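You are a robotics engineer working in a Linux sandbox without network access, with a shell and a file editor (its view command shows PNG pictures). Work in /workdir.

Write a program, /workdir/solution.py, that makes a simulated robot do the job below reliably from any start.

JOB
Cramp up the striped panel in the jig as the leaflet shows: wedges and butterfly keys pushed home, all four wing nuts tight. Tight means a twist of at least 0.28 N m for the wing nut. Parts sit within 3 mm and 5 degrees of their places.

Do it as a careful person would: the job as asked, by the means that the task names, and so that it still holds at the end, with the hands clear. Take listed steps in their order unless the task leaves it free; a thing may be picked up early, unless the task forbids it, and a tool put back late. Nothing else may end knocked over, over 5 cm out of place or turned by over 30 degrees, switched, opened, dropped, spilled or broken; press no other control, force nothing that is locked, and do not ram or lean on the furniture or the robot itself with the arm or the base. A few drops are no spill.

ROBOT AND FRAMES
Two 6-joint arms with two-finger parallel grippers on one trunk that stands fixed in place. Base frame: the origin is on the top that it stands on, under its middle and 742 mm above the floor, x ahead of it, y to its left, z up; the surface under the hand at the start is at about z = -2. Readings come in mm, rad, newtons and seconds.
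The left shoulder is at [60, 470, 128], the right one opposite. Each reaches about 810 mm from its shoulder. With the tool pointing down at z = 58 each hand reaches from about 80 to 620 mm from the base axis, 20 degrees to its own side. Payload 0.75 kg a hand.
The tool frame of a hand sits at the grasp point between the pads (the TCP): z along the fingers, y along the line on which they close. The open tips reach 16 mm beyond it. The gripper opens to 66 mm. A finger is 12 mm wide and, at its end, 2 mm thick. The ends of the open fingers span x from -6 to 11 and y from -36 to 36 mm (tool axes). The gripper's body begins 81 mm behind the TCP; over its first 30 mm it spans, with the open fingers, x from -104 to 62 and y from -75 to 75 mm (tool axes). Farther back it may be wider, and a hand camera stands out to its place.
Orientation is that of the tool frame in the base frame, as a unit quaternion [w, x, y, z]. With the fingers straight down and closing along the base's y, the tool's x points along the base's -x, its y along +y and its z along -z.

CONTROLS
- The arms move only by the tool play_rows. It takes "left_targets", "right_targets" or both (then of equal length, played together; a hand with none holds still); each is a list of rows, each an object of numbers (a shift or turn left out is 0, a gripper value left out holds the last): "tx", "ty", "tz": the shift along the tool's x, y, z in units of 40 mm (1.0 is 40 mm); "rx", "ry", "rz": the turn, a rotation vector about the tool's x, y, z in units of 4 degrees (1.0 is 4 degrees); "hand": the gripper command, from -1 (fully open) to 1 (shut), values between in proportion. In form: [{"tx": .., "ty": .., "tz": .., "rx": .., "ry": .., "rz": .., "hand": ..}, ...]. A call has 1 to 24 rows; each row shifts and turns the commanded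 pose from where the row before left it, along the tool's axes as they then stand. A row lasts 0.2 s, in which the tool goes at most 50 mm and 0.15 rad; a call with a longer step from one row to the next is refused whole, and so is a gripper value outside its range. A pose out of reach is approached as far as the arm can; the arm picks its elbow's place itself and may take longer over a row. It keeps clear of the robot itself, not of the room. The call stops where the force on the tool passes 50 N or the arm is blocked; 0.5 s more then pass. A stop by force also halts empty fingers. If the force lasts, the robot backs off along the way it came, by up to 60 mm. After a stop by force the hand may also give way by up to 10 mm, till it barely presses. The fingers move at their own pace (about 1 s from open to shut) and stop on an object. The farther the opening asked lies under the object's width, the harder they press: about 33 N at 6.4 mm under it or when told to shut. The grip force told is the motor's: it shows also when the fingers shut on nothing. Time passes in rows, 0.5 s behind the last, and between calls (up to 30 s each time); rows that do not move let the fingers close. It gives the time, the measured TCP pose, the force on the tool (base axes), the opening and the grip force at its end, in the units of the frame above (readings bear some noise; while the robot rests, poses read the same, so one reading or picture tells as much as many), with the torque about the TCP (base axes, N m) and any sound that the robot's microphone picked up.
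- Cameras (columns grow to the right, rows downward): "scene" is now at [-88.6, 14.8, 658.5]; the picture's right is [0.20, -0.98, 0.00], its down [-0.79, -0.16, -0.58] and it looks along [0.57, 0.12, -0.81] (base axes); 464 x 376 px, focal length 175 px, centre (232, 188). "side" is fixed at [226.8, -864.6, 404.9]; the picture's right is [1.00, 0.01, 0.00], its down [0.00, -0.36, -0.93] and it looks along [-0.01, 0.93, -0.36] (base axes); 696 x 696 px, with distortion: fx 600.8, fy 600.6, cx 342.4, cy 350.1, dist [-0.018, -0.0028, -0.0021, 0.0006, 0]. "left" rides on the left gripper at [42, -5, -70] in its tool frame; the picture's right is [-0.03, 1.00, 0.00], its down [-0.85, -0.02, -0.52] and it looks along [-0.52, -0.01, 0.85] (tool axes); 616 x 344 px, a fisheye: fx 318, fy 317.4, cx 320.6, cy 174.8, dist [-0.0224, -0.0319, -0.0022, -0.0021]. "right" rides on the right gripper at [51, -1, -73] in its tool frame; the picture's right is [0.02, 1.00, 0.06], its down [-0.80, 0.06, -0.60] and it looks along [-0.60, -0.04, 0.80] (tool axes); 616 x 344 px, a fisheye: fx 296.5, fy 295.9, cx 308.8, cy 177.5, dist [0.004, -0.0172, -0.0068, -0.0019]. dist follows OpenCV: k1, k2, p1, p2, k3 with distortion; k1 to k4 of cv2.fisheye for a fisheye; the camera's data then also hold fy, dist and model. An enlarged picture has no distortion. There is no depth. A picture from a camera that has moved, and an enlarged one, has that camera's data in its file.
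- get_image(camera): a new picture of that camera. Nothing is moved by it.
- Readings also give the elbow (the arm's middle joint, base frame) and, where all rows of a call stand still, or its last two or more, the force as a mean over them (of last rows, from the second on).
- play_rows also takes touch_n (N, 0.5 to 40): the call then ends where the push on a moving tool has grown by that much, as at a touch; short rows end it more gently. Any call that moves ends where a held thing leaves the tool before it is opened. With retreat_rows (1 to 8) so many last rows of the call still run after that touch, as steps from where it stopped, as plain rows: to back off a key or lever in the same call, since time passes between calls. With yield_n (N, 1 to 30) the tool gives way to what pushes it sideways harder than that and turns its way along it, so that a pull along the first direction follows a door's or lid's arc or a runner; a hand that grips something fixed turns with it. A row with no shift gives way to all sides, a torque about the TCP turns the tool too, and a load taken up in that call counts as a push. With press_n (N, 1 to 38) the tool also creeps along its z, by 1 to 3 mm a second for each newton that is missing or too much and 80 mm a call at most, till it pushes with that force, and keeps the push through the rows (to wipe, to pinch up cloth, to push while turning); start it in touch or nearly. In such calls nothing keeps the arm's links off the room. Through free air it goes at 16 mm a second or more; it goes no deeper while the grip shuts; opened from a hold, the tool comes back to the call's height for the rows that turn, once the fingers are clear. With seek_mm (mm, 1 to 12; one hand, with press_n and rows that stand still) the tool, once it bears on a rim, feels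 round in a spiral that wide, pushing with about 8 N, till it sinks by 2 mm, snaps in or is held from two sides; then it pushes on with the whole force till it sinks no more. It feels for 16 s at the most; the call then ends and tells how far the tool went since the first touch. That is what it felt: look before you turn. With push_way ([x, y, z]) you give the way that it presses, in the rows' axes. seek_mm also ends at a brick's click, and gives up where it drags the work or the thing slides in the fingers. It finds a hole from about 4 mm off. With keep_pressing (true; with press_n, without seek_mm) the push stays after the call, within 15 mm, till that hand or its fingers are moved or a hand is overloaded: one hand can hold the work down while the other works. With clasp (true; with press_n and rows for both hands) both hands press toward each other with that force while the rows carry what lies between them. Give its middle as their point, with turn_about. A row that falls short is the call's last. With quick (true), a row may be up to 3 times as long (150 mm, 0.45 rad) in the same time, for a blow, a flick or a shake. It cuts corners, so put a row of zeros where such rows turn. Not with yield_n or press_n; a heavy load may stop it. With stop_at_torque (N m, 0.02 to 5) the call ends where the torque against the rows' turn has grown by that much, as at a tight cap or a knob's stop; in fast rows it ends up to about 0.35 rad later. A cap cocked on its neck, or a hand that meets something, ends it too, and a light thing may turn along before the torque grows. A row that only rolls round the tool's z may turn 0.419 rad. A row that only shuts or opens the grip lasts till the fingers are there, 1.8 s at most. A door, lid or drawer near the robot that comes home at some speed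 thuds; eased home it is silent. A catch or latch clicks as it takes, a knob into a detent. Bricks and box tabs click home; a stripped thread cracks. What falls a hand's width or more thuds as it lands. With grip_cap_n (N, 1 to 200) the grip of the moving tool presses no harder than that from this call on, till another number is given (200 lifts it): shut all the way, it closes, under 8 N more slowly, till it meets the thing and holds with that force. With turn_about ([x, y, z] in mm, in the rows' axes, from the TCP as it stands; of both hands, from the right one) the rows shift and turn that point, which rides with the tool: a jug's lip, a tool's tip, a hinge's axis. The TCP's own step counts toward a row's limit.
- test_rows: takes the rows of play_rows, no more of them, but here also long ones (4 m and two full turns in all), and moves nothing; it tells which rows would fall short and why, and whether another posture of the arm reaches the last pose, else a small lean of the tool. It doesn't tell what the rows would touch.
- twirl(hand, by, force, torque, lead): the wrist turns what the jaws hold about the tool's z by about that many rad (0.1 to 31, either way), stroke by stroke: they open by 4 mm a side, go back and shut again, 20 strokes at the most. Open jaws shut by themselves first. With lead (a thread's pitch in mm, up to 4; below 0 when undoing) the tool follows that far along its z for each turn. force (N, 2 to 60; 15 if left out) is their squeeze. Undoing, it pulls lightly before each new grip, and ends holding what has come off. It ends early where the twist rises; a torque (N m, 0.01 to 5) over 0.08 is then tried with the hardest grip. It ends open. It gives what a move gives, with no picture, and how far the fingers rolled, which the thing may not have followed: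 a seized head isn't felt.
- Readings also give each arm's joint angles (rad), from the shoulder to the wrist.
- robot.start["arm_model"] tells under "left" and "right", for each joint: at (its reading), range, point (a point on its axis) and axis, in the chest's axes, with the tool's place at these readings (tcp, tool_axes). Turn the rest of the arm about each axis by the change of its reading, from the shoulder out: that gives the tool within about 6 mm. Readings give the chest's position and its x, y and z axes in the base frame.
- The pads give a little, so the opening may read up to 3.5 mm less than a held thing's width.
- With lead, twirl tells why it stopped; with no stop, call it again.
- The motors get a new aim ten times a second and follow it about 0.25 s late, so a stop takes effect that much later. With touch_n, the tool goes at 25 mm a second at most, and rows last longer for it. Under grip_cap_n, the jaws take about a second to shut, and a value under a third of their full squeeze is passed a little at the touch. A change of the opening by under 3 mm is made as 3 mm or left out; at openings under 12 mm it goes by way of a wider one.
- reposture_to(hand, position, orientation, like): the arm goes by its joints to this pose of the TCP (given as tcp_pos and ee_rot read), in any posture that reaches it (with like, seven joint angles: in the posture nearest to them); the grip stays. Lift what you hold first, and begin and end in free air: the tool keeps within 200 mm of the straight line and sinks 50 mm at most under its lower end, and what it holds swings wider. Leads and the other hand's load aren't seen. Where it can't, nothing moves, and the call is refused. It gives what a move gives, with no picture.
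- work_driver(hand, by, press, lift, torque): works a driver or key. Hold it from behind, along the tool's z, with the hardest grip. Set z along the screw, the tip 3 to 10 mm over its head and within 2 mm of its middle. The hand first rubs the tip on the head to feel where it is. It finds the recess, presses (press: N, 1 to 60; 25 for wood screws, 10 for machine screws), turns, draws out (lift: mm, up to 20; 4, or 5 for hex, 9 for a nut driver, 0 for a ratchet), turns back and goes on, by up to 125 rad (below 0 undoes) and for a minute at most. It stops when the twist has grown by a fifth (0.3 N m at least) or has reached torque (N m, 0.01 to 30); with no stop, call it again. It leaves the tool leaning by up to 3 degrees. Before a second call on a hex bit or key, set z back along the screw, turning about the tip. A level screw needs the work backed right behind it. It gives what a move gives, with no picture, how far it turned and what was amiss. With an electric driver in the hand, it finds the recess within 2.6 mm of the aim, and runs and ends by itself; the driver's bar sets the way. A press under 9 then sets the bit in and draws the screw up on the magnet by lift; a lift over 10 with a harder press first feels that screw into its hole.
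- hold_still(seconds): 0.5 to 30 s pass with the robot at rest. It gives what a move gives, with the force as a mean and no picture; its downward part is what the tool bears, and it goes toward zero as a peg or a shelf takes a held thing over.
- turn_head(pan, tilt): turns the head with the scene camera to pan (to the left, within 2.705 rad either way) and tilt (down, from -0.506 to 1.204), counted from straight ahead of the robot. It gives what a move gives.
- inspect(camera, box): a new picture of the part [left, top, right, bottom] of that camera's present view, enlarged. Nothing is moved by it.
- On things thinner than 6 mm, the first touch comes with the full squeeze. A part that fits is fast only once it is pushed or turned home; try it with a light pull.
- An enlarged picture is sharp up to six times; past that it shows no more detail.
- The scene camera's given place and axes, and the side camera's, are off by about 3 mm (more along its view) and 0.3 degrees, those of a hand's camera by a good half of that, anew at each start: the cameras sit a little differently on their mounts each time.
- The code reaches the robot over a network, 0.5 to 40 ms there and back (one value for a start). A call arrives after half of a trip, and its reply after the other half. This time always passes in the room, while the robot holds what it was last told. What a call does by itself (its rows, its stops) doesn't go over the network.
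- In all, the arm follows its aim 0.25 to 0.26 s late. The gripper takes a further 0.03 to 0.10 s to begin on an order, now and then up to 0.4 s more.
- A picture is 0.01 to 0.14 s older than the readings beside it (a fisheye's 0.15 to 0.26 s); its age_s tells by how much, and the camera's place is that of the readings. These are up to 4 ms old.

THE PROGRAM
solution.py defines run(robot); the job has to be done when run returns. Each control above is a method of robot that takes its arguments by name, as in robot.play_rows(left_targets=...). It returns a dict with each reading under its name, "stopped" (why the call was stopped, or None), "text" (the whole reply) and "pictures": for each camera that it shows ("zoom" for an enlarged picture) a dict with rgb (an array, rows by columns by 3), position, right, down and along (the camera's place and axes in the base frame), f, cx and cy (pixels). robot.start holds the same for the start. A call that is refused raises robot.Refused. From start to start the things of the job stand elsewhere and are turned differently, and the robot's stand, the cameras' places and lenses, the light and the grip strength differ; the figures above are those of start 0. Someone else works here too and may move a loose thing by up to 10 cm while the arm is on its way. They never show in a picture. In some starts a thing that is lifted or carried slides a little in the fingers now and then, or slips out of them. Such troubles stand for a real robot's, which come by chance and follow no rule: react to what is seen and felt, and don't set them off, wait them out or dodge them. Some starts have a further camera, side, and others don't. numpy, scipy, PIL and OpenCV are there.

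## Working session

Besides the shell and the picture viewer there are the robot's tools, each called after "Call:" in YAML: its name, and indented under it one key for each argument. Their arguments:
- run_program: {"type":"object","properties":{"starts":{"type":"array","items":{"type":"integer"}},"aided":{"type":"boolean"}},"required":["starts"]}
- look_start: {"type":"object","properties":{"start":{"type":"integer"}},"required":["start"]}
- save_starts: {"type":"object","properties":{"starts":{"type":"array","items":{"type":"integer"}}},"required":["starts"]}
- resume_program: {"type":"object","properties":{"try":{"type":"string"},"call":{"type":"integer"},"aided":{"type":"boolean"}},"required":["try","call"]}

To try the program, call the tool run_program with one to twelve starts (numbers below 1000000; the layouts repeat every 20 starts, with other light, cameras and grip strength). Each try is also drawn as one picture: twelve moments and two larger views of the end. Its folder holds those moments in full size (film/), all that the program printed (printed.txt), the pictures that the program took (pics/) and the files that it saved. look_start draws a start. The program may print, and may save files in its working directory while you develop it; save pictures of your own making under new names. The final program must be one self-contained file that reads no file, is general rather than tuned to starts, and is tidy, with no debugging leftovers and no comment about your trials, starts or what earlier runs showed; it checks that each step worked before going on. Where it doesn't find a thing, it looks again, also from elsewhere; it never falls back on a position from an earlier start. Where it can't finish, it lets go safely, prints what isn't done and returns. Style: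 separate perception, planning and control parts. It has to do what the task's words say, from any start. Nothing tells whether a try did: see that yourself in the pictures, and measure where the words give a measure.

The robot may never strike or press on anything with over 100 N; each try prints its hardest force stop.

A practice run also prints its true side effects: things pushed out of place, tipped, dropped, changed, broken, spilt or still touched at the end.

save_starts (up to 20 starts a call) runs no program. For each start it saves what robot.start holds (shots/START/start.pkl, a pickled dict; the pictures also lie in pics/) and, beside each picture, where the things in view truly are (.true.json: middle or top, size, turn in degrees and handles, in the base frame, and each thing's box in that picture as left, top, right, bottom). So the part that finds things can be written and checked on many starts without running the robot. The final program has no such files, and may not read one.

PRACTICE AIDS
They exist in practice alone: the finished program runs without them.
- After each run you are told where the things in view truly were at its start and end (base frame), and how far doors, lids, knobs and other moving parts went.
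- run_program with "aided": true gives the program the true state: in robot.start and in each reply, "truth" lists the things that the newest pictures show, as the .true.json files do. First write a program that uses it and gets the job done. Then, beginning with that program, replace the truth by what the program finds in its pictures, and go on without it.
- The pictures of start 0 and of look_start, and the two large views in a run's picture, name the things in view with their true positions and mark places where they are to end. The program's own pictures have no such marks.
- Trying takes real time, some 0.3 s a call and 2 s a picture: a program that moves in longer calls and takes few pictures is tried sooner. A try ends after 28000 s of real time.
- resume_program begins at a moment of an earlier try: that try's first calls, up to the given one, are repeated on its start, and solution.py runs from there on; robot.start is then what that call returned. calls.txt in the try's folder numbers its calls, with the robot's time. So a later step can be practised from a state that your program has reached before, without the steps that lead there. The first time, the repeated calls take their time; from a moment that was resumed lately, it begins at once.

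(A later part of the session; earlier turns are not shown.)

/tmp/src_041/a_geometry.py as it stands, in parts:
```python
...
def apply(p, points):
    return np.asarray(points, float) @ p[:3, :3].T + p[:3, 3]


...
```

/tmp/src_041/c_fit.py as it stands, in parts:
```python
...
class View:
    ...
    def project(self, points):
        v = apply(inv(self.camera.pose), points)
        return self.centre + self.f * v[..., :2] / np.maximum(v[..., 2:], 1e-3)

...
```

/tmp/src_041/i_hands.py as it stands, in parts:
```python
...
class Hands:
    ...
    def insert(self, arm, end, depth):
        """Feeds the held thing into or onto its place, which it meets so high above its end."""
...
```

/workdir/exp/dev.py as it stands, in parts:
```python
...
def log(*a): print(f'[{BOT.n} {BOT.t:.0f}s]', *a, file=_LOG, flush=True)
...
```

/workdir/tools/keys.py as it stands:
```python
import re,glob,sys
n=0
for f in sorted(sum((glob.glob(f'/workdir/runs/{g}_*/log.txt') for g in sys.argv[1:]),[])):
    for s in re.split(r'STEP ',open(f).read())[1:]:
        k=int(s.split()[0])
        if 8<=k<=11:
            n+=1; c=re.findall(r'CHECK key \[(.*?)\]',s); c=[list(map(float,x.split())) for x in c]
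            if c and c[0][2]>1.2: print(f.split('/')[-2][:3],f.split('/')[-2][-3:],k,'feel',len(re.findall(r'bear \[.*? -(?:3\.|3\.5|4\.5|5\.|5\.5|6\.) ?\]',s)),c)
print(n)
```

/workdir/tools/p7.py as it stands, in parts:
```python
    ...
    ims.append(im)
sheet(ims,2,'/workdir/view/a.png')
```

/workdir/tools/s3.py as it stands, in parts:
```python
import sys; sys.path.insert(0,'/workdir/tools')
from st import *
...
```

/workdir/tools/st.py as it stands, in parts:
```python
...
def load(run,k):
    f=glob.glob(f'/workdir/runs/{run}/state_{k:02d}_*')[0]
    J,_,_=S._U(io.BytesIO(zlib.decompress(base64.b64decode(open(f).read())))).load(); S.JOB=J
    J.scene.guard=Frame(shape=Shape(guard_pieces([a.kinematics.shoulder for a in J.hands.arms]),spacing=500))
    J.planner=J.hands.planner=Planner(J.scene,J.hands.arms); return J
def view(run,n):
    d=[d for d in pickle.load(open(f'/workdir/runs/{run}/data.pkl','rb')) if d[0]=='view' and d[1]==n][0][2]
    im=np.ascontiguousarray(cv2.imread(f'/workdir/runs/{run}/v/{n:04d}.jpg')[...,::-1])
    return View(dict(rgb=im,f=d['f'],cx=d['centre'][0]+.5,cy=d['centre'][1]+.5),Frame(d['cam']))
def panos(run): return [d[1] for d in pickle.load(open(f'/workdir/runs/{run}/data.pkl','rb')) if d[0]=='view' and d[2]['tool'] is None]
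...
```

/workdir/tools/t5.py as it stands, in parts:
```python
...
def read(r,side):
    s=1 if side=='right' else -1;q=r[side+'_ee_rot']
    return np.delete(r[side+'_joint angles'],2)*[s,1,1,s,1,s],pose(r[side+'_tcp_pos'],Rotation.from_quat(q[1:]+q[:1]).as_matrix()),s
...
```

Call:
run_program:
  starts: [136,137,138,139,140,141,147,148,150,152,154,155]

```text
start 136: the program ran to its end; ended at 2029 s after 1381 calls; force stops 0; side effects: none; picture: runs/041_start136/film.png
truly, at the start (base frame, mm): dark stave middle [92.0, 221.0, 5.0], turned -80.0 degrees; light stave middle [213.0, 244.0, 5.0], turned -107.0 degrees; dark stave middle [313.0, 303.0, 5.0], turned -96.0 degrees; butterfly key middle [338.0, 135.0, 7.0], turned -53.0 degrees; butterfly key middle [439.0, 112.0, 7.0], turned -103.0 degrees; butterfly key middle [447.0, 216.0, 7.0], turned -94.0 degrees; butterfly key middle [448.0, 408.0, 7.0], turned -105.0 degrees; clamping bar middle [445.0, -251.0, 7.0], turned 16.0 degrees; clamping bar middle [374.0, -333.0, 7.0], turned 4.0 degrees; red wedge middle [491.0, -447.0, 39.0], turned 84.0 degrees; red wedge middle [484.0, -510.0, 39.0], turned 84.0 degrees; thick washer middle [383.0, -435.0, 15.0], turned -95.0 degrees; thick washer middle [376.0, -498.0, 15.0], turned -105.0 degrees; thick washer middle [437.0, -440.0, 15.0], turned -120.0 degrees; thick washer middle [429.0, -505.0, 15.0], turned -85.0 degrees; wing nut middle [293.0, -411.0, 15.0], turned 79.0 degrees
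truly, at the end (base frame, mm): dark stave middle [253.0, -80.0, 37.0], turned -83.0 degrees; light stave middle [301.0, -74.0, 37.0], turned -83.0 degrees; dark stave middle [349.0, -68.0, 36.0], turned 97.0 degrees; butterfly key middle [270.0, -17.0, 48.0], turned -83.0 degrees; butterfly key middle [279.0, -98.0, 48.0], turned -83.0 degrees; butterfly key middle [332.0, -131.0, 48.0], turned 97.0 degrees; butterfly key middle [323.0, -51.0, 48.0], turned 97.0 degrees; clamping bar middle [313.0, -178.0, 57.0], turned -173.0 degrees; clamping bar middle [289.0, 29.0, 57.0], turned 7.0 degrees; red wedge middle [229.0, -129.0, 48.0], turned 97.0 degrees; red wedge middle [219.0, -40.0, 48.0], turned 97.0 degrees; thick washer middle [411.0, -166.0, 70.0], turned -88.0 degrees; thick washer middle [216.0, -190.0, 70.0], turned -152.0 degrees; thick washer middle [387.0, 40.0, 70.0], turned -44.0 degrees; thick washer middle [191.0, 17.0, 70.0], turned 138.0 degrees; wing nut middle [411.0, -166.0, 82.0], turned 10.0 degrees
TROUBLE 39 the dark stave is not where it was
DONE 1381 2458

start 137: the program ran to its end; ended at 2120 s after 1421 calls; force stops 0; side effects: none; picture: runs/041_start137/film.png
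truly, at the start (base frame, mm): dark stave middle [138.0, 248.0, 1.0], turned -110.0 degrees; light stave middle [414.0, 337.0, 1.0], turned 79.0 degrees; dark stave middle [261.0, 354.0, 1.0], turned 81.0 degrees; butterfly key middle [496.0, 132.0, 3.0], turned -127.0 degrees; butterfly key middle [583.0, 198.0, 3.0], turned -80.0 degrees; butterfly key middle [607.0, 268.0, 3.0], turned -79.0 degrees; butterfly key middle [571.0, 333.0, 3.0], turned -130.0 degrees; clamping bar middle [361.0, -244.0, 3.0], turned 1.0 degrees; clamping bar middle [285.0, -298.0, 3.0], turned -5.0 degrees; red wedge middle [432.0, -403.0, 38.0], turned 94.0 degrees; red wedge middle [437.0, -470.0, 38.0], turned 94.0 degrees; thick washer middle [317.0, -411.0, 12.0], turned 110.0 degrees; thick washer middle [321.0, -478.0, 12.0], turned 98.0 degrees; thick washer middle [374.0, -407.0, 12.0], turned 107.0 degrees; thick washer middle [378.0, -474.0, 12.0], turned 87.0 degrees; wing nut middle [197.0, -430.0, 12.0], turned 66.0 degrees
truly, at the end (base frame, mm): dark stave middle [271.0, -18.0, 35.0], turned -94.0 degrees; light stave middle [323.0, -21.0, 35.0], turned -94.0 degrees; dark stave middle [374.0, -25.0, 35.0], turned 86.0 degrees; butterfly key middle [344.0, -87.0, 47.0], turned 86.0 degrees; butterfly key middle [302.0, 45.0, 47.0], turned -94.0 degrees; butterfly key middle [295.0, -42.0, 47.0], turned -94.0 degrees; butterfly key middle [350.0, -1.0, 47.0], turned 86.0 degrees; clamping bar middle [330.0, 90.0, 57.0], turned -4.0 degrees; clamping bar middle [314.0, -134.0, 57.0], turned 176.0 degrees; red wedge middle [243.0, 31.0, 47.0], turned 86.0 degrees; red wedge middle [236.0, -63.0, 47.0], turned 86.0 degrees; thick washer middle [420.0, -140.0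, 71.0], turned 101.0 degrees; thick washer middle [210.0, -125.0, 71.0], turned -177.0 degrees; thick washer middle [225.0, 96.0, 71.0], turned -171.0 degrees; thick washer middle [434.0, 83.0, 71.0], turned 53.0 degrees; wing nut middle [210.0, -125.0, 84.0], turned 162.0 degrees
DONE 1421 2354

start 138: the program ran to its end; ended at 2098 s after 1395 calls; force stops 0; side effects: none; picture: runs/041_start138/film.png
truly, at the start (base frame, mm): dark stave middle [99.0, 172.0, 2.0], turned -95.0 degrees; light stave middle [276.0, 359.0, 2.0], turned -81.0 degrees; dark stave middle [408.0, 283.0, 2.0], turned -88.0 degrees; butterfly key middle [503.0, 200.0, 4.0], turned -90.0 degrees; butterfly key middle [475.0, 256.0, 4.0], turned -83.0 degrees; butterfly key middle [554.0, 339.0, 4.0], turned -58.0 degrees; butterfly key middle [497.0, 365.0, 4.0], turned -53.0 degrees; clamping bar middle [410.0, -254.0, 4.0], turned 6.0 degrees; clamping bar middle [353.0, -342.0, 4.0], turned -8.0 degrees; red wedge middle [593.0, -455.0, 40.0], turned 84.0 degrees; red wedge middle [586.0, -525.0, 40.0], turned 84.0 degrees; thick washer middle [473.0, -443.0, 14.0], turned 91.0 degrees; thick washer middle [466.0, -512.0, 14.0], turned 65.0 degrees; thick washer middle [533.0, -449.0, 14.0], turned -89.0 degrees; thick washer middle [526.0, -518.0, 14.0], turned -125.0 degrees; wing nut middle [373.0, -429.0, 13.0], turned 123.0 degrees
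truly, at the end (base frame, mm): dark stave middle [386.0, -47.0, 37.0], turned 92.0 degrees; light stave middle [333.0, -49.0, 37.0], turned 92.0 degrees; dark stave middle [279.0, -51.0, 37.0], turned -88.0 degrees; butterfly key middle [359.0, -25.0, 50.0], turned 92.0 degrees; butterfly key middle [362.0, -115.0, 49.0], turned -88.0 degrees; butterfly key middle [304.0, 17.0, 49.0], turned 92.0 degrees; butterfly key middle [307.0, -73.0, 49.0], turned -88.0 degrees; clamping bar middle [336.0, -165.0, 60.0], turned 2.0 degrees; clamping bar middle [328.0, 67.0, 60.0], turned 2.0 degrees; red wedge middle [248.0, -103.0, 49.0], turned 92.0 degrees; red wedge middle [245.0, -4.0, 49.0], turned 92.0 degrees; thick washer middle [228.0, -169.0, 74.0], turned -167.0 degrees; thick washer middle [445.0, -161.0, 74.0], turned 71.0 degrees; thick washer middle [438.0, 70.0, 74.0], turned 44.0 degrees; thick washer middle [219.0, 61.0, 74.0], turned -176.0 degrees; wing nut middle [220.0, 62.0, 88.0], turned -155.0 degrees
TROUBLE 71 the light stave is not where it was
DONE 1395 2271

start 139: the program ran to its end; ended at 2328 s after 1515 calls; force stops 0; side effects: none; picture: runs/041_start139/film.png
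truly, at the start (base frame, mm): dark stave middle [241.0, 490.0, 1.0], turned -89.0 degrees; light stave middle [354.0, 483.0, 1.0], turned -103.0 degrees; dark stave middle [449.0, 403.0, 1.0], turned -102.0 degrees; butterfly key middle [561.0, 313.0, 3.0], turned -70.0 degrees; butterfly key middle [650.0, 360.0, 3.0], turned -134.0 degrees; butterfly key middle [531.0, 384.0, 3.0], turned -135.0 degrees; butterfly key middle [662.0, 467.0, 3.0], turned -79.0 degrees; clamping bar middle [407.0, -130.0, 3.0], turned -15.0 degrees; clamping bar middle [283.0, -161.0, 3.0], turned -8.0 degrees; red wedge middle [523.0, -340.0, 38.0], turned 75.0 degrees; red wedge middle [506.0, -404.0, 38.0], turned 75.0 degrees; thick washer middle [413.0, -309.0, 12.0], turned -112.0 degrees; thick washer middle [395.0, -374.0, 12.0], turned 58.0 degrees; thick washer middle [468.0, -324.0, 12.0], turned -88.0 degrees; thick washer middle [450.0, -388.0, 12.0], turned -133.0 degrees; wing nut middle [290.0, -281.0, 12.0], turned -109.0 degrees
truly, at the end (base frame, mm): dark stave middle [308.0, 97.0, 35.0], turned -95.0 degrees; light stave middle [359.0, 92.0, 35.0], turned -95.0 degrees; dark stave middle [410.0, 87.0, 35.0], turned 85.0 degrees; butterfly key middle [378.0, 26.0, 46.0], turned -96.0 degrees; butterfly key middle [331.0, 73.0, 46.0], turned 85.0 degrees; butterfly key middle [386.0, 111.0, 46.0], turned 85.0 degrees; butterfly key middle [340.0, 158.0, 46.0], turned -96.0 degrees; clamping bar middle [348.0, -17.0, 56.0], turned 174.0 degrees; clamping bar middle [368.0, 202.0, 56.0], turned 174.0 degrees; red wedge middle [281.0, 147.0, 46.0], turned -95.0 degrees; red wedge middle [272.0, 54.0, 46.0], turned -95.0 degrees; thick washer middle [452.0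, -27.0, 70.0], turned -42.0 degrees; thick washer middle [244.0, -7.0, 70.0], turned 178.0 degrees; thick washer middle [472.0, 192.0, 70.0], turned 70.0 degrees; thick washer middle [265.0, 212.0, 70.0], turned 88.0 degrees; wing nut middle [245.0, -8.0, 83.0], turned -174.0 degrees
TROUBLE 340 the left arm was stopped: stopped in row 6 (left hand): the held thing left the tool; the commanded pose is no
DONE 1515 2528

start 140: the program ran to its end; ended at 2207 s after 1467 calls; force stops 0; side effects: none; picture: runs/041_start140/film.png
truly, at the start (base frame, mm): dark stave middle [321.0, 483.0, 8.0], turned 99.0 degrees; light stave middle [201.0, 456.0, 8.0], turned 96.0 degrees; dark stave middle [475.0, 392.0, 8.0], turned -91.0 degrees; butterfly key middle [514.0, 216.0, 10.0], turned -75.0 degrees; butterfly key middle [604.0, 380.0, 10.0], turned -90.0 degrees; butterfly key middle [552.0, 336.0, 10.0], turned -131.0 degrees; butterfly key middle [552.0, 459.0, 10.0], turned -80.0 degrees; clamping bar middle [352.0, -114.0, 10.0], turned -9.0 degrees; clamping bar middle [304.0, -187.0, 10.0], turned -15.0 degrees; red wedge middle [356.0, -305.0, 44.0], turned 80.0 degrees; red wedge middle [344.0, -371.0, 44.0], turned 80.0 degrees; thick washer middle [242.0, -284.0, 19.0], turned -121.0 degrees; thick washer middle [230.0, -351.0, 19.0], turned 81.0 degrees; thick washer middle [299.0, -295.0, 19.0], turned -87.0 degrees; thick washer middle [287.0, -361.0, 19.0], turned 96.0 degrees; wing nut middle [132.0, -276.0, 19.0], turned -137.0 degrees
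truly, at the end (base frame, mm): dark stave middle [392.0, 88.0, 41.0], turned 83.0 degrees; light stave middle [341.0, 93.0, 41.0], turned -97.0 degrees; dark stave middle [290.0, 99.0, 41.0], turned -97.0 degrees; butterfly key middle [313.0, 75.0, 53.0], turned -97.0 degrees; butterfly key middle [323.0, 160.0, 53.0], turned 83.0 degrees; butterfly key middle [370.0, 112.0, 53.0], turned 83.0 degrees; butterfly key middle [360.0, 27.0, 53.0], turned 83.0 degrees; clamping bar middle [354.0, 204.0, 63.0], turned -7.0 degrees; clamping bar middle [328.0, -16.0, 63.0], turned -6.0 degrees; red wedge middle [265.0, 151.0, 53.0], turned -97.0 degrees; red wedge middle [254.0, 56.0, 53.0], turned 83.0 degrees; thick washer middle [433.0, -27.0, 77.0], turned -41.0 degrees; thick washer middle [225.0, -4.0, 77.0], turned -34.0 degrees; thick washer middle [250.0, 216.0, 77.0], turned 99.0 degrees; thick washer middle [458.0, 192.0, 77.0], turned -172.0 degrees; wing nut middle [250.0, 216.0, 90.0], turned -144.0 degrees
DONE 1467 2378

start 141: the program ran to its end; ended at 2049 s after 1367 calls; force stops 0; side effects: none; picture: runs/041_start141/film.png
truly, at the start (base frame, mm): dark stave middle [122.0, 174.0, 0.0], turned -90.0 degrees; light stave middle [411.0, 310.0, 0.0], turned -91.0 degrees; dark stave middle [274.0, 276.0, 0.0], turned -68.0 degrees; butterfly key middle [476.0, 26.0, 2.0], turned -87.0 degrees; butterfly key middle [453.0, 123.0, 2.0], turned -104.0 degrees; butterfly key middle [551.0, 273.0, 2.0], turned -116.0 degrees; butterfly key middle [494.0, 281.0, 2.0], turned -90.0 degrees; clamping bar middle [355.0, -298.0, 2.0], turned -7.0 degrees; clamping bar middle [365.0, -397.0, 2.0], turned -8.0 degrees; red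 wedge middle [448.0, -522.0, 35.0], turned 75.0 degrees; red wedge middle [431.0, -584.0, 35.0], turned 75.0 degrees; thick washer middle [341.0, -494.0, 10.0], turned 62.0 degrees; thick washer middle [325.0, -556.0, 10.0], turned 72.0 degrees; thick washer middle [393.0, -508.0, 10.0], turned 66.0 degrees; thick washer middle [378.0, -570.0, 10.0], turned 74.0 degrees; wing nut middle [225.0, -470.0, 10.0], turned 138.0 degrees
truly, at the end (base frame, mm): dark stave middle [278.0, -98.0, 32.0], turned -92.0 degrees; light stave middle [327.0, -100.0, 32.0], turned 88.0 degrees; dark stave middle [376.0, -102.0, 32.0], turned 88.0 degrees; butterfly key middle [305.0, -38.0, 43.0], turned -92.0 degrees; butterfly key middle [350.0, -162.0, 43.0], turned 88.0 degrees; butterfly key middle [302.0, -120.0, 43.0], turned 88.0 degrees; butterfly key middle [353.0, -80.0, 43.0], turned -92.0 degrees; clamping bar middle [322.0, -206.0, 53.0], turned -2.0 degrees; clamping bar middle [331.0, 5.0, 53.0], turned -2.0 degrees; red wedge middle [247.0, -144.0, 43.0], turned 88.0 degrees; red wedge middle [250.0, -52.0, 43.0], turned 88.0 degrees; thick washer middle [423.0, -209.0, 66.0], turned -76.0 degrees; thick washer middle [223.0, -203.0, 66.0], turned -127.0 degrees; thick washer middle [431.0, 1.0, 66.0], turned 136.0 degrees; thick washer middle [231.0, 9.0, 66.0], turned 111.0 degrees; wing nut middle [223.0, -203.0, 79.0], turned 164.0 degrees
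TROUBLE 76 the light stave is not where it was
DONE 1367 2333

start 147: the program ran to its end; ended at 2052 s after 1343 calls; force stops 0; side effects: none; picture: runs/041_start147/film.png
truly, at the start (base frame, mm): dark stave middle [275.0, 325.0, 9.0], turned 92.0 degrees; light stave middle [116.0, 205.0, 9.0], turned 86.0 degrees; dark stave middle [382.0, 275.0, 9.0], turned -87.0 degrees; butterfly key middle [472.0, 85.0, 11.0], turned -98.0 degrees; butterfly key middle [450.0, 206.0, 11.0], turned -78.0 degrees; butterfly key middle [529.0, 255.0, 11.0], turned -101.0 degrees; butterfly key middle [479.0, 381.0, 11.0], turned -74.0 degrees; clamping bar middle [230.0, -282.0, 11.0], turned -2.0 degrees; clamping bar middle [204.0, -338.0, 11.0], turned 3.0 degrees; red wedge middle [460.0, -465.0, 48.0], turned 84.0 degrees; red wedge middle [452.0, -536.0, 48.0], turned 84.0 degrees; thick washer middle [338.0, -452.0, 21.0], turned 92.0 degrees; thick washer middle [331.0, -522.0, 21.0], turned 98.0 degrees; thick washer middle [399.0, -460.0, 21.0], turned 91.0 degrees; thick washer middle [390.0, -529.0, 21.0], turned 65.0 degrees; wing nut middle [222.0, -429.0, 21.0], turned -94.0 degrees
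truly, at the end (base frame, mm): dark stave middle [360.0, -55.0, 45.0], turned 88.0 degrees; light stave middle [306.0, -53.0, 45.0], turned -92.0 degrees; dark stave middle [251.0, -51.0, 45.0], turned -92.0 degrees; butterfly key middle [280.0, 16.0, 57.0], turned -92.0 degrees; butterfly key middle [331.0, -122.0, 57.0], turned 88.0 degrees; butterfly key middle [334.0, -31.0, 57.0], turned -92.0 degrees; butterfly key middle [278.0, -75.0, 57.0], turned 88.0 degrees; clamping bar middle [310.0, 64.0, 68.0], turned 178.0 degrees; clamping bar middle [302.0, -171.0, 68.0], turned 178.0 degrees; red wedge middle [216.0, -102.0, 57.0], turned 88.0 degrees; red wedge middle [219.0, -1.0, 57.0], turned 88.0 degrees; thick washer middle [414.0, -174.0, 82.0], turned 67.0 degrees; thick washer middle [192.0, -167.0, 83.0], turned -136.0 degrees; thick washer middle [421.0, 61.0, 82.0], turned -168.0 degrees; thick washer middle [199.0, 67.0, 83.0], turned 164.0 degrees; wing nut middle [413.0, -174.0, 96.0], turned 33.0 degrees
TROUBLE 313 the key is not where it was
DONE 1343 2318

start 148: the program ran to its end; ended at 2181 s after 1425 calls; force stops 0; side effects: none; picture: runs/041_start148/film.png
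truly, at the start (base frame, mm): dark stave middle [270.0, 439.0, 4.0], turned 89.0 degrees; light stave middle [192.0, 458.0, 4.0], turned 87.0 degrees; dark stave middle [376.0, 431.0, 4.0], turned -98.0 degrees; butterfly key middle [465.0, 270.0, 7.0], turned -116.0 degrees; butterfly key middle [463.0, 337.0, 7.0], turned -72.0 degrees; butterfly key middle [440.0, 377.0, 7.0], turned -74.0 degrees; butterfly key middle [454.0, 502.0, 7.0], turned -93.0 degrees; clamping bar middle [364.0, -120.0, 7.0], turned 2.0 degrees; clamping bar middle [240.0, -211.0, 7.0], turned 5.0 degrees; red wedge middle [519.0, -300.0, 44.0], turned 84.0 degrees; red wedge middle [511.0, -371.0, 44.0], turned 84.0 degrees; thick washer middle [395.0, -288.0, 16.0], turned 69.0 degrees; thick washer middle [389.0, -359.0, 16.0], turned 76.0 degrees; thick washer middle [457.0, -294.0, 16.0], turned 69.0 degrees; thick washer middle [449.0, -365.0, 16.0], turned 55.0 degrees; wing nut middle [287.0, -276.0, 16.0], turned -105.0 degrees
truly, at the end (base frame, mm): dark stave middle [359.0, 81.0, 40.0], turned 92.0 degrees; light stave middle [304.0, 79.0, 40.0], turned 92.0 degrees; dark stave middle [249.0, 77.0, 40.0], turned -88.0 degrees; butterfly key middle [331.0, 104.0, 53.0], turned -88.0 degrees; butterfly key middle [274.0, 147.0, 53.0], turned -88.0 degrees; butterfly key middle [277.0, 55.0, 53.0], turned 92.0 degrees; butterfly key middle [334.0, 11.0, 53.0], turned 92.0 degrees; clamping bar middle [308.0, -40.0, 64.0], turned -178.0 degrees; clamping bar middle [299.0, 197.0, 64.0], turned -178.0 degrees; red wedge middle [214.0, 128.0, 53.0], turned -88.0 degrees; red wedge middle [217.0, 25.0, 53.0], turned 92.0 degrees; thick washer middle [188.0, 195.0, 79.0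], turned -161.0 degrees; thick washer middle [421.0, -35.0, 79.0], turned 140.0 degrees; thick washer middle [412.0, 202.0, 79.0], turned 171.0 degrees; thick washer middle [196.0, -44.0, 79.0], turned 117.0 degrees; wing nut middle [196.0, -43.0, 93.0], turned 43.0 degrees
TROUBLE 122 the dark stave is not where it was
TROUBLE 494 no hand can get at the washer
DONE 1425 2372

start 150: the program ran to its end; ended at 2135 s after 1422 calls; force stops 0; side effects: none; picture: runs/041_start150/film.png
truly, at the start (base frame, mm): dark stave middle [94.0, 219.0, 0.0], turned -119.0 degrees; light stave middle [291.0, 221.0, 0.0], turned -105.0 degrees; dark stave middle [402.0, 258.0, 0.0], turned -93.0 degrees; butterfly key middle [539.0, 124.0, 2.0], turned -114.0 degrees; butterfly key middle [439.0, 94.0, 2.0], turned -91.0 degrees; butterfly key middle [467.0, 190.0, 2.0], turned -80.0 degrees; butterfly key middle [499.0, 311.0, 2.0], turned -84.0 degrees; clamping bar middle [343.0, -303.0, 2.0], turned 3.0 degrees; clamping bar middle [311.0, -386.0, 2.0], turned -3.0 degrees; red wedge middle [505.0, -472.0, 36.0], turned 99.0 degrees; red wedge middle [513.0, -538.0, 36.0], turned 97.0 degrees; thick washer middle [393.0, -486.0, 11.0], turned -80.0 degrees; thick washer middle [400.0, -552.0, 11.0], turned 100.0 degrees; thick washer middle [449.0, -479.0, 11.0], turned -59.0 degrees; thick washer middle [456.0, -544.0, 11.0], turned 92.0 degrees; wing nut middle [290.0, -482.0, 11.0], turned 141.0 degrees
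truly, at the end (base frame, mm): dark stave middle [267.0, -102.0, 33.0], turned -92.0 degrees; light stave middle [317.0, -104.0, 33.0], turned 88.0 degrees; dark stave middle [368.0, -105.0, 33.0], turned 88.0 degrees; butterfly key middle [295.0, -40.0, 45.0], turned -92.0 degrees; butterfly key middle [291.0, -124.0, 45.0], turned 88.0 degrees; butterfly key middle [340.0, -168.0, 45.0], turned 88.0 degrees; butterfly key middle [343.0, -83.0, 45.0], turned -92.0 degrees; clamping bar middle [314.0, -214.0, 54.0], turned 178.0 degrees; clamping bar middle [322.0, 5.0, 54.0], turned -2.0 degrees; red wedge middle [234.0, -149.0, 44.0], turned 88.0 degrees; red wedge middle [237.0, -54.0, 44.0], turned -92.0 degrees; thick washer middle [211.0, -210.0, 68.0], turned -5.0 degrees; thick washer middle [417.0, -217.0, 68.0], turned -30.0 degrees; thick washer middle [218.0, 7.0, 68.0], turned 145.0 degrees; thick washer middle [424.0, 0.0, 68.0], turned -74.0 degrees; wing nut middle [416.0, -216.0, 81.0], turned 9.0 degrees
TROUBLE 39 the dark stave is not where it was
DONE 1422 2329

start 152: the program ran to its end; ended at 2019 s after 1318 calls; force stops 0; side effects: none; picture: runs/041_start152/film.png
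truly, at the start (base frame, mm): dark stave middle [205.0, 282.0, 0.0], turned 81.0 degrees; light stave middle [109.0, 148.0, 0.0], turned 105.0 degrees; dark stave middle [434.0, 247.0, 0.0], turned -99.0 degrees; butterfly key middle [499.0, 128.0, 2.0], turned -89.0 degrees; butterfly key middle [526.0, 192.0, 2.0], turned -113.0 degrees; butterfly key middle [354.0, 276.0, 2.0], turned -97.0 degrees; butterfly key middle [524.0, 246.0, 2.0], turned -101.0 degrees; clamping bar middle [446.0, -248.0, 2.0], turned 8.0 degrees; clamping bar middle [314.0, -368.0, 2.0], turned 1.0 degrees; red wedge middle [593.0, -468.0, 35.0], turned 84.0 degrees; red wedge middle [586.0, -533.0, 35.0], turned 84.0 degrees; thick washer middle [481.0, -457.0, 11.0], turned -107.0 degrees; thick washer middle [475.0, -522.0, 11.0], turned -92.0 degrees; thick washer middle [537.0, -462.0, 11.0], turned -88.0 degrees; thick washer middle [530.0, -528.0, 11.0], turned -91.0 degrees; wing nut middle [383.0, -450.0, 10.0], turned 57.0 degrees
truly, at the end (base frame, mm): dark stave middle [395.0, -73.0, 32.0], turned 94.0 degrees; light stave middle [345.0, -76.0, 32.0], turned 94.0 degrees; dark stave middle [296.0, -79.0, 32.0], turned -86.0 degrees; butterfly key middle [316.0, -16.0, 44.0], turned -86.0 degrees; butterfly key middle [321.0, -99.0, 44.0], turned -86.0 degrees; butterfly key middle [375.0, -137.0, 44.0], turned -86.0 degrees; butterfly key middle [368.0, -53.0, 44.0], turned 94.0 degrees; clamping bar middle [353.0, -184.0, 54.0], turned -176.0 degrees; clamping bar middle [337.0, 30.0, 54.0], turned -176.0 degrees; red wedge middle [268.0, -128.0, 44.0], turned 94.0 degrees; red wedge middle [262.0, -36.0, 44.0], turned 94.0 degrees; thick washer middle [454.0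, -177.0, 67.0], turned -102.0 degrees; thick washer middle [252.0, -191.0, 67.0], turned 64.0 degrees; thick washer middle [439.0, 38.0, 67.0], turned -14.0 degrees; thick washer middle [236.0, 23.0, 67.0], turned 11.0 degrees; wing nut middle [454.0, -177.0, 80.0], turned 130.0 degrees
DONE 1318 2250

start 154: the program ran to its end; ended at 2089 s after 1365 calls; force stops 0; side effects: none; picture: runs/041_start154/film.png
truly, at the start (base frame, mm): dark stave middle [317.0, 325.0, 9.0], turned -94.0 degrees; light stave middle [163.0, 235.0, 9.0], turned -111.0 degrees; dark stave middle [443.0, 334.0, 9.0], turned -88.0 degrees; butterfly key middle [504.0, 156.0, 11.0], turned -75.0 degrees; butterfly key middle [544.0, 284.0, 11.0], turned -92.0 degrees; butterfly key middle [592.0, 232.0, 11.0], turned -72.0 degrees; butterfly key middle [513.0, 344.0, 11.0], turned -84.0 degrees; clamping bar middle [238.0, -233.0, 11.0], turned -1.0 degrees; clamping bar middle [294.0, -307.0, 11.0], turned 2.0 degrees; red wedge middle [519.0, -390.0, 49.0], turned 87.0 degrees; red wedge middle [515.0, -463.0, 49.0], turned -94.0 degrees; thick washer middle [394.0, -382.0, 21.0], turned 79.0 degrees; thick washer middle [389.0, -456.0, 21.0], turned -87.0 degrees; thick washer middle [456.0, -388.0, 21.0], turned 111.0 degrees; thick washer middle [451.0, -459.0, 21.0], turned 92.0 degrees; wing nut middle [257.0, -372.0, 21.0], turned -112.0 degrees
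truly, at the end (base frame, mm): dark stave middle [383.0, -24.0, 45.0], turned 84.0 degrees; light stave middle [327.0, -19.0, 45.0], turned 84.0 degrees; dark stave middle [272.0, -13.0, 45.0], turned -96.0 degrees; butterfly key middle [297.0, -40.0, 58.0], turned -96.0 degrees; butterfly key middle [357.0, 2.0, 59.0], turned -96.0 degrees; butterfly key middle [306.0, 54.0, 59.0], turned -95.0 degrees; butterfly key middle [349.0, -92.0, 59.0], turned 84.0 degrees; clamping bar middle [338.0, 102.0, 69.0], turned 174.0 degrees; clamping bar middle [314.0, -140.0, 69.0], turned 174.0 degrees; red wedge middle [243.0, 41.0, 58.0], turned 84.0 degrees; red wedge middle [232.0, -63.0, 58.0], turned -96.0 degrees; thick washer middle [428.0, -151.0, 84.0], turned -102.0 degrees; thick washer middle [202.0, -128.0, 84.0], turned -110.0 degrees; thick washer middle [225.0, 111.0, 84.0], turned -130.0 degrees; thick washer middle [452.0, 90.0, 84.0], turned 63.0 degrees; wing nut middle [202.0, -128.0, 99.0], turned 137.0 degrees
DONE 1365 2219

start 155: the program ran to its end; ended at 2149 s after 1417 calls; force stops 0; side effects: none; picture: runs/041_start155/film.png
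truly, at the start (base frame, mm): dark stave middle [169.0, 216.0, 10.0], turned -58.0 degrees; light stave middle [335.0, 251.0, 10.0], turned -86.0 degrees; dark stave middle [451.0, 234.0, 10.0], turned -104.0 degrees; butterfly key middle [503.0, 25.0, 12.0], turned -89.0 degrees; butterfly key middle [505.0, 138.0, 12.0], turned -149.0 degrees; butterfly key middle [608.0, 205.0, 12.0], turned -81.0 degrees; butterfly key middle [578.0, 321.0, 12.0], turned -91.0 degrees; clamping bar middle [369.0, -310.0, 12.0], turned -1.0 degrees; clamping bar middle [386.0, -405.0, 12.0], turned -9.0 degrees; red wedge middle [477.0, -506.0, 48.0], turned 84.0 degrees; red wedge middle [470.0, -576.0, 48.0], turned 84.0 degrees; thick washer middle [358.0, -495.0, 21.0], turned -87.0 degrees; thick washer middle [350.0, -564.0, 21.0], turned -102.0 degrees; thick washer middle [418.0, -500.0, 21.0], turned 65.0 degrees; thick washer middle [410.0, -568.0, 21.0], turned 76.0 degrees; wing nut middle [252.0, -484.0, 21.0], turned -6.0 degrees
truly, at the end (base frame, mm): dark stave middle [379.0, -113.0, 44.0], turned 84.0 degrees; light stave middle [326.0, -108.0, 44.0], turned 84.0 degrees; dark stave middle [273.0, -103.0, 44.0], turned -96.0 degrees; butterfly key middle [305.0, -39.0, 57.0], turned -96.0 degrees; butterfly key middle [346.0, -177.0, 57.0], turned -95.0 degrees; butterfly key middle [297.0, -128.0, 57.0], turned -96.0 degrees; butterfly key middle [355.0, -88.0, 57.0], turned -96.0 degrees; clamping bar middle [314.0, -224.0, 67.0], turned -6.0 degrees; clamping bar middle [337.0, 6.0, 67.0], turned -6.0 degrees; red wedge middle [235.0, -149.0, 57.0], turned 84.0 degrees; red wedge middle [245.0, -52.0, 57.0], turned 84.0 degrees; thick washer middle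 [422.0, -233.0, 82.0], turned 99.0 degrees; thick washer middle [206.0, -212.0, 81.0], turned 12.0 degrees; thick washer middle [445.0, -6.0, 81.0], turned 127.0 degrees; thick washer middle [229.0, 17.0, 81.0], turned 168.0 degrees; wing nut middle [445.0, -5.0, 95.0], turned -67.0 degrees
DONE 1417 2384
```

```bash
cd /workdir && cat > tools/fin.py <<'EOF'
import re,glob,sys,numpy as np
for f in sorted(glob.glob(f'/workdir/runs/{sys.argv[1]}_*/log.txt')):
    s=open(f).read()
    if 'STEP 38' not in s: print(f,'unfinished'); continue
    t=s[s.index('STEP 38'):]; out=[]
    for k in('nut','key','wedge'):
        c=np.array([list(map(float,x.split())) for x in re.findall(rf'CHECK {k} \[(.*?)\]',t)]); out.append(f'{k} n{len(c)} xy{np.abs(c[:,:2]).max()} z{c[:,2].max()}')
    tw=[max(float(x.split(':')[1]) for x in l.split() if ':' in x) for l in t.split('\n') if 'STROKE' in l]
    F=[np.linalg.norm(list(map(float,x.split()))) for x in re.findall(r' F \[(.*?)\]',s)]
    print(f.split('/')[-2][-3:],*out,'twist',min(tw),max(tw),'Fmax',round(max(F)),'hops',s.count('HOP'),sep=' | ')
EOF
python tools/fin.py 041; python tools/keys.py 041; grep -E "HOP|TROUBLE|STEP" runs/041_start148/log.txt | awk '/STEP 18/{f=1} /STEP 22/{f=0} f' | sed 's/  */ /g' | cut -c1-140
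cat > /tmp/t.py <<'EOF'
import sys; sys.path.insert(0,'/workdir/tools')
from st import *
ims=[]
for r in sorted(glob.glob('/workdir/runs/037_*')+glob.glob('/workdir/runs/041_*')):
    run=r.split('/')[-1]; J=load(run,0); v=view(run,panos(run)[0]); L=J.scene.fixtures[1]
    c=L.shape.hull.corners; y0,y1=c[:,1].min(),c[:,1].max()
    q=v.project(apply(L.pose,[(165,y1,310),(165,y0,310),(0,y0,0),(0,y1,0)])).astype(np.float32)
    W,H=330,290
    im=cv2.warpPerspective(v.rgb[...,::-1],cv2.getPerspectiveTransform(q,np.float32([(0,0),(W,0),(W,H),(0,H)])),(W,H),flags=cv2.INTER_CUBIC)
    cv2.putText(im,run[-3:],(280,20),0,.6,(0,0,255),2); ims.append(im)
cv2.imwrite('/workdir/view/a.png',np.vstack([np.hstack(ims[i:i+6]) for i in range(0,24,6)]))
EOF
python /tmp/t.py
```

```text
136 | nut n4 xy0.3 z-0.2 | key n4 xy0.3 z0.1 | wedge n2 xy0.6 z-0.2 | twist | 1.0 | 1.61 | Fmax | 28 | hops | 22
137 | nut n4 xy0.2 z-0.2 | key n4 xy0.3 z0.9 | wedge n2 xy0.4 z-0.4 | twist | 0.94 | 1.22 | Fmax | 30 | hops | 24
138 | nut n4 xy0.2 z-0.4 | key n4 xy0.5 z0.7 | wedge n2 xy0.4 z-0.2 | twist | 0.96 | 2.48 | Fmax | 27 | hops | 24
139 | nut n4 xy0.1 z-0.3 | key n4 xy0.3 z0.3 | wedge n2 xy0.9 z-0.5 | twist | 0.99 | 1.88 | Fmax | 28 | hops | 28
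140 | nut n4 xy0.3 z-0.4 | key n4 xy0.3 z0.4 | wedge n2 xy0.7 z-0.4 | twist | 0.97 | 1.29 | Fmax | 28 | hops | 27
141 | nut n4 xy0.3 z-0.4 | key n4 xy0.5 z0.3 | wedge n2 xy0.5 z-0.5 | twist | 1.09 | 1.5 | Fmax | 28 | hops | 24
147 | nut n4 xy0.3 z-0.6 | key n4 xy0.5 z0.2 | wedge n2 xy1.0 z0.1 | twist | 0.99 | 2.6 | Fmax | 30 | hops | 23
148 | nut n4 xy0.2 z-0.5 | key n4 xy0.3 z0.7 | wedge n2 xy0.8 z-0.4 | twist | 1.02 | 1.47 | Fmax | 24 | hops | 29
150 | nut n4 xy0.3 z-0.3 | key n4 xy0.3 z0.3 | wedge n2 xy0.7 z-0.4 | twist | 0.95 | 1.31 | Fmax | 27 | hops | 25
152 | nut n4 xy0.1 z-0.4 | key n4 xy0.3 z0.3 | wedge n2 xy0.8 z-0.4 | twist | 0.95 | 1.38 | Fmax | 26 | hops | 24
154 | nut n4 xy0.4 z-0.1 | key n4 xy0.5 z0.8 | wedge n2 xy0.9 z-0.1 | twist | 1.1 | 1.37 | Fmax | 27 | hops | 24
155 | nut n4 xy0.3 z-0.4 | key n4 xy0.5 z0.4 | wedge n2 xy0.6 z-0.4 | twist | 0.94 | 1.44 | Fmax | 29 | hops | 23
48
[476 728s] STEP 18 <lambda> [('washer', array([106., 112.]))] real 860
[476 728s] HOP washer [ 443. -358. 18.] [0. 0. 1.] right cost 3 w 25 leans [6, 6] to [128. 0. -2.] False 6.2s
[494 770s] TROUBLE no hand can get at the washer
[510 780s] HOP washer [ 451. -288. 18.] [0. 0. 1.] right cost 0 w 25 leans [6, 6] to [128. -60. -2.] False 2.9s
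[525 813s] HOP washer [127. -61. -2.] [0. 0. 1.] left cost 3 w 25 leans [0, 0] to [406. 203. 80.] True 0.3s
[556 860s] STEP 19 <lambda> [('washer', array([-106., 112.]))] real 1014
[556 860s] HOP washer [ 389. -282. 18.] [0. 0. 1.] right cost 0 w 25 leans [6, 6] to [128. -60. -2.] False 3.0s
[572 898s] HOP washer [127. -62. -2.] [0. 0. 1.] left cost 3 w 25 leans [6, 6] to [184. 195. 80.] True 2.2s
[608 950s] STEP 20 <lambda> [('washer', array([ 106., -112.]))] real 1112
[608 950s] HOP washer [ 383. -352. 18.] [0. 0. 1.] right cost 0 w 25 leans [12, 12] to [415. -31. 80.] True 0.2s
[631 984s] STEP 21 <lambda> [('washer', array([-106., -112.]))] real 1161
[631 984s] HOP washer [127. 0. -2.] [-0. 0. 1.] right cost 3 w 25 leans [6, 6] to [193. -39. 80.] True 2.3s
```

View /workdir/view/a.png

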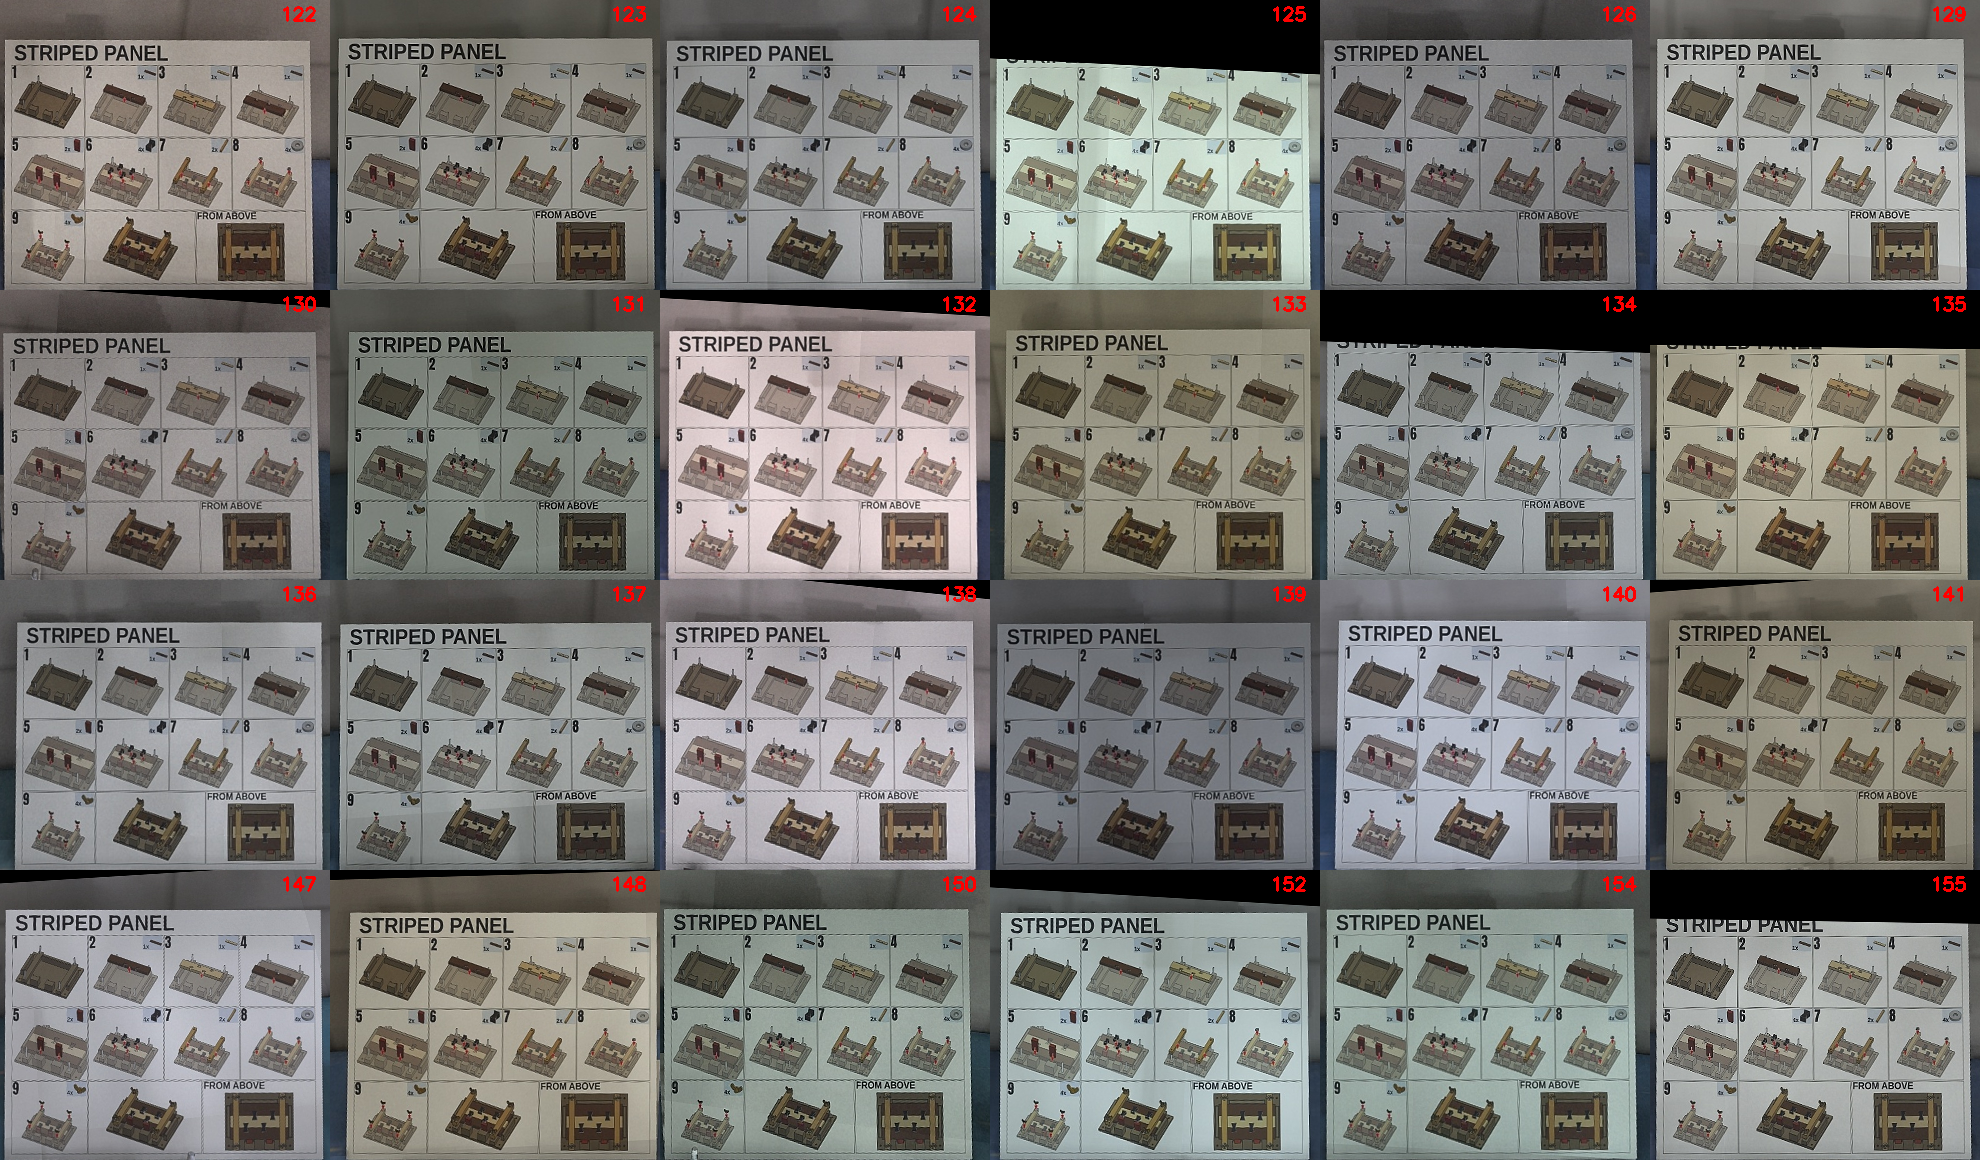

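```bash
cd /workdir && ls src tools exp && wc -l src/* && ls | tail -30
```

```text
exp:
base.py
dev.py
drop.py
e1.py
e2.py
e3.py
k1.py
nut.py
ramp.py
servo.py
servo2.py
tr.py
tr2.py

src:
a_geometry.py
b_kinematics.py
c_fit.py
d_parts.py
e_survey.py
f_arm.py
g_eyes.py
h_plan.py
i_hands.py
j_job.py

tools:
at.sh
bundle.py
cat.py
click.py
ed.py
fin.py
grid.py
keys.py
lg.sh
mk.py
mont.py
p.py
p1.py
p2.py
p3.py
p4.py
p5.py
p6.py
p7.py
q.py
s1.py
s2.py
s3.py
s4.py
s5.py
shapes_dev.py
show.py
st.py
t1.py
t10.py
t11.py
t12.py
t13.py
t14.py
t2.py
t3.py
t4.py
t5.py
t6.py
t7.py
t8.py
t9.py
   217 src/a_geometry.py
    55 src/b_kinematics.py
   312 src/c_fit.py
   186 src/d_parts.py
   277 src/e_survey.py
   228 src/f_arm.py
    85 src/g_eyes.py
   325 src/h_plan.py
   289 src/i_hands.py
   232 src/j_job.py
  2206 total
exp
g
log.txt
pics
runs
shots
solution.py
src
start0
tools
v
view
```

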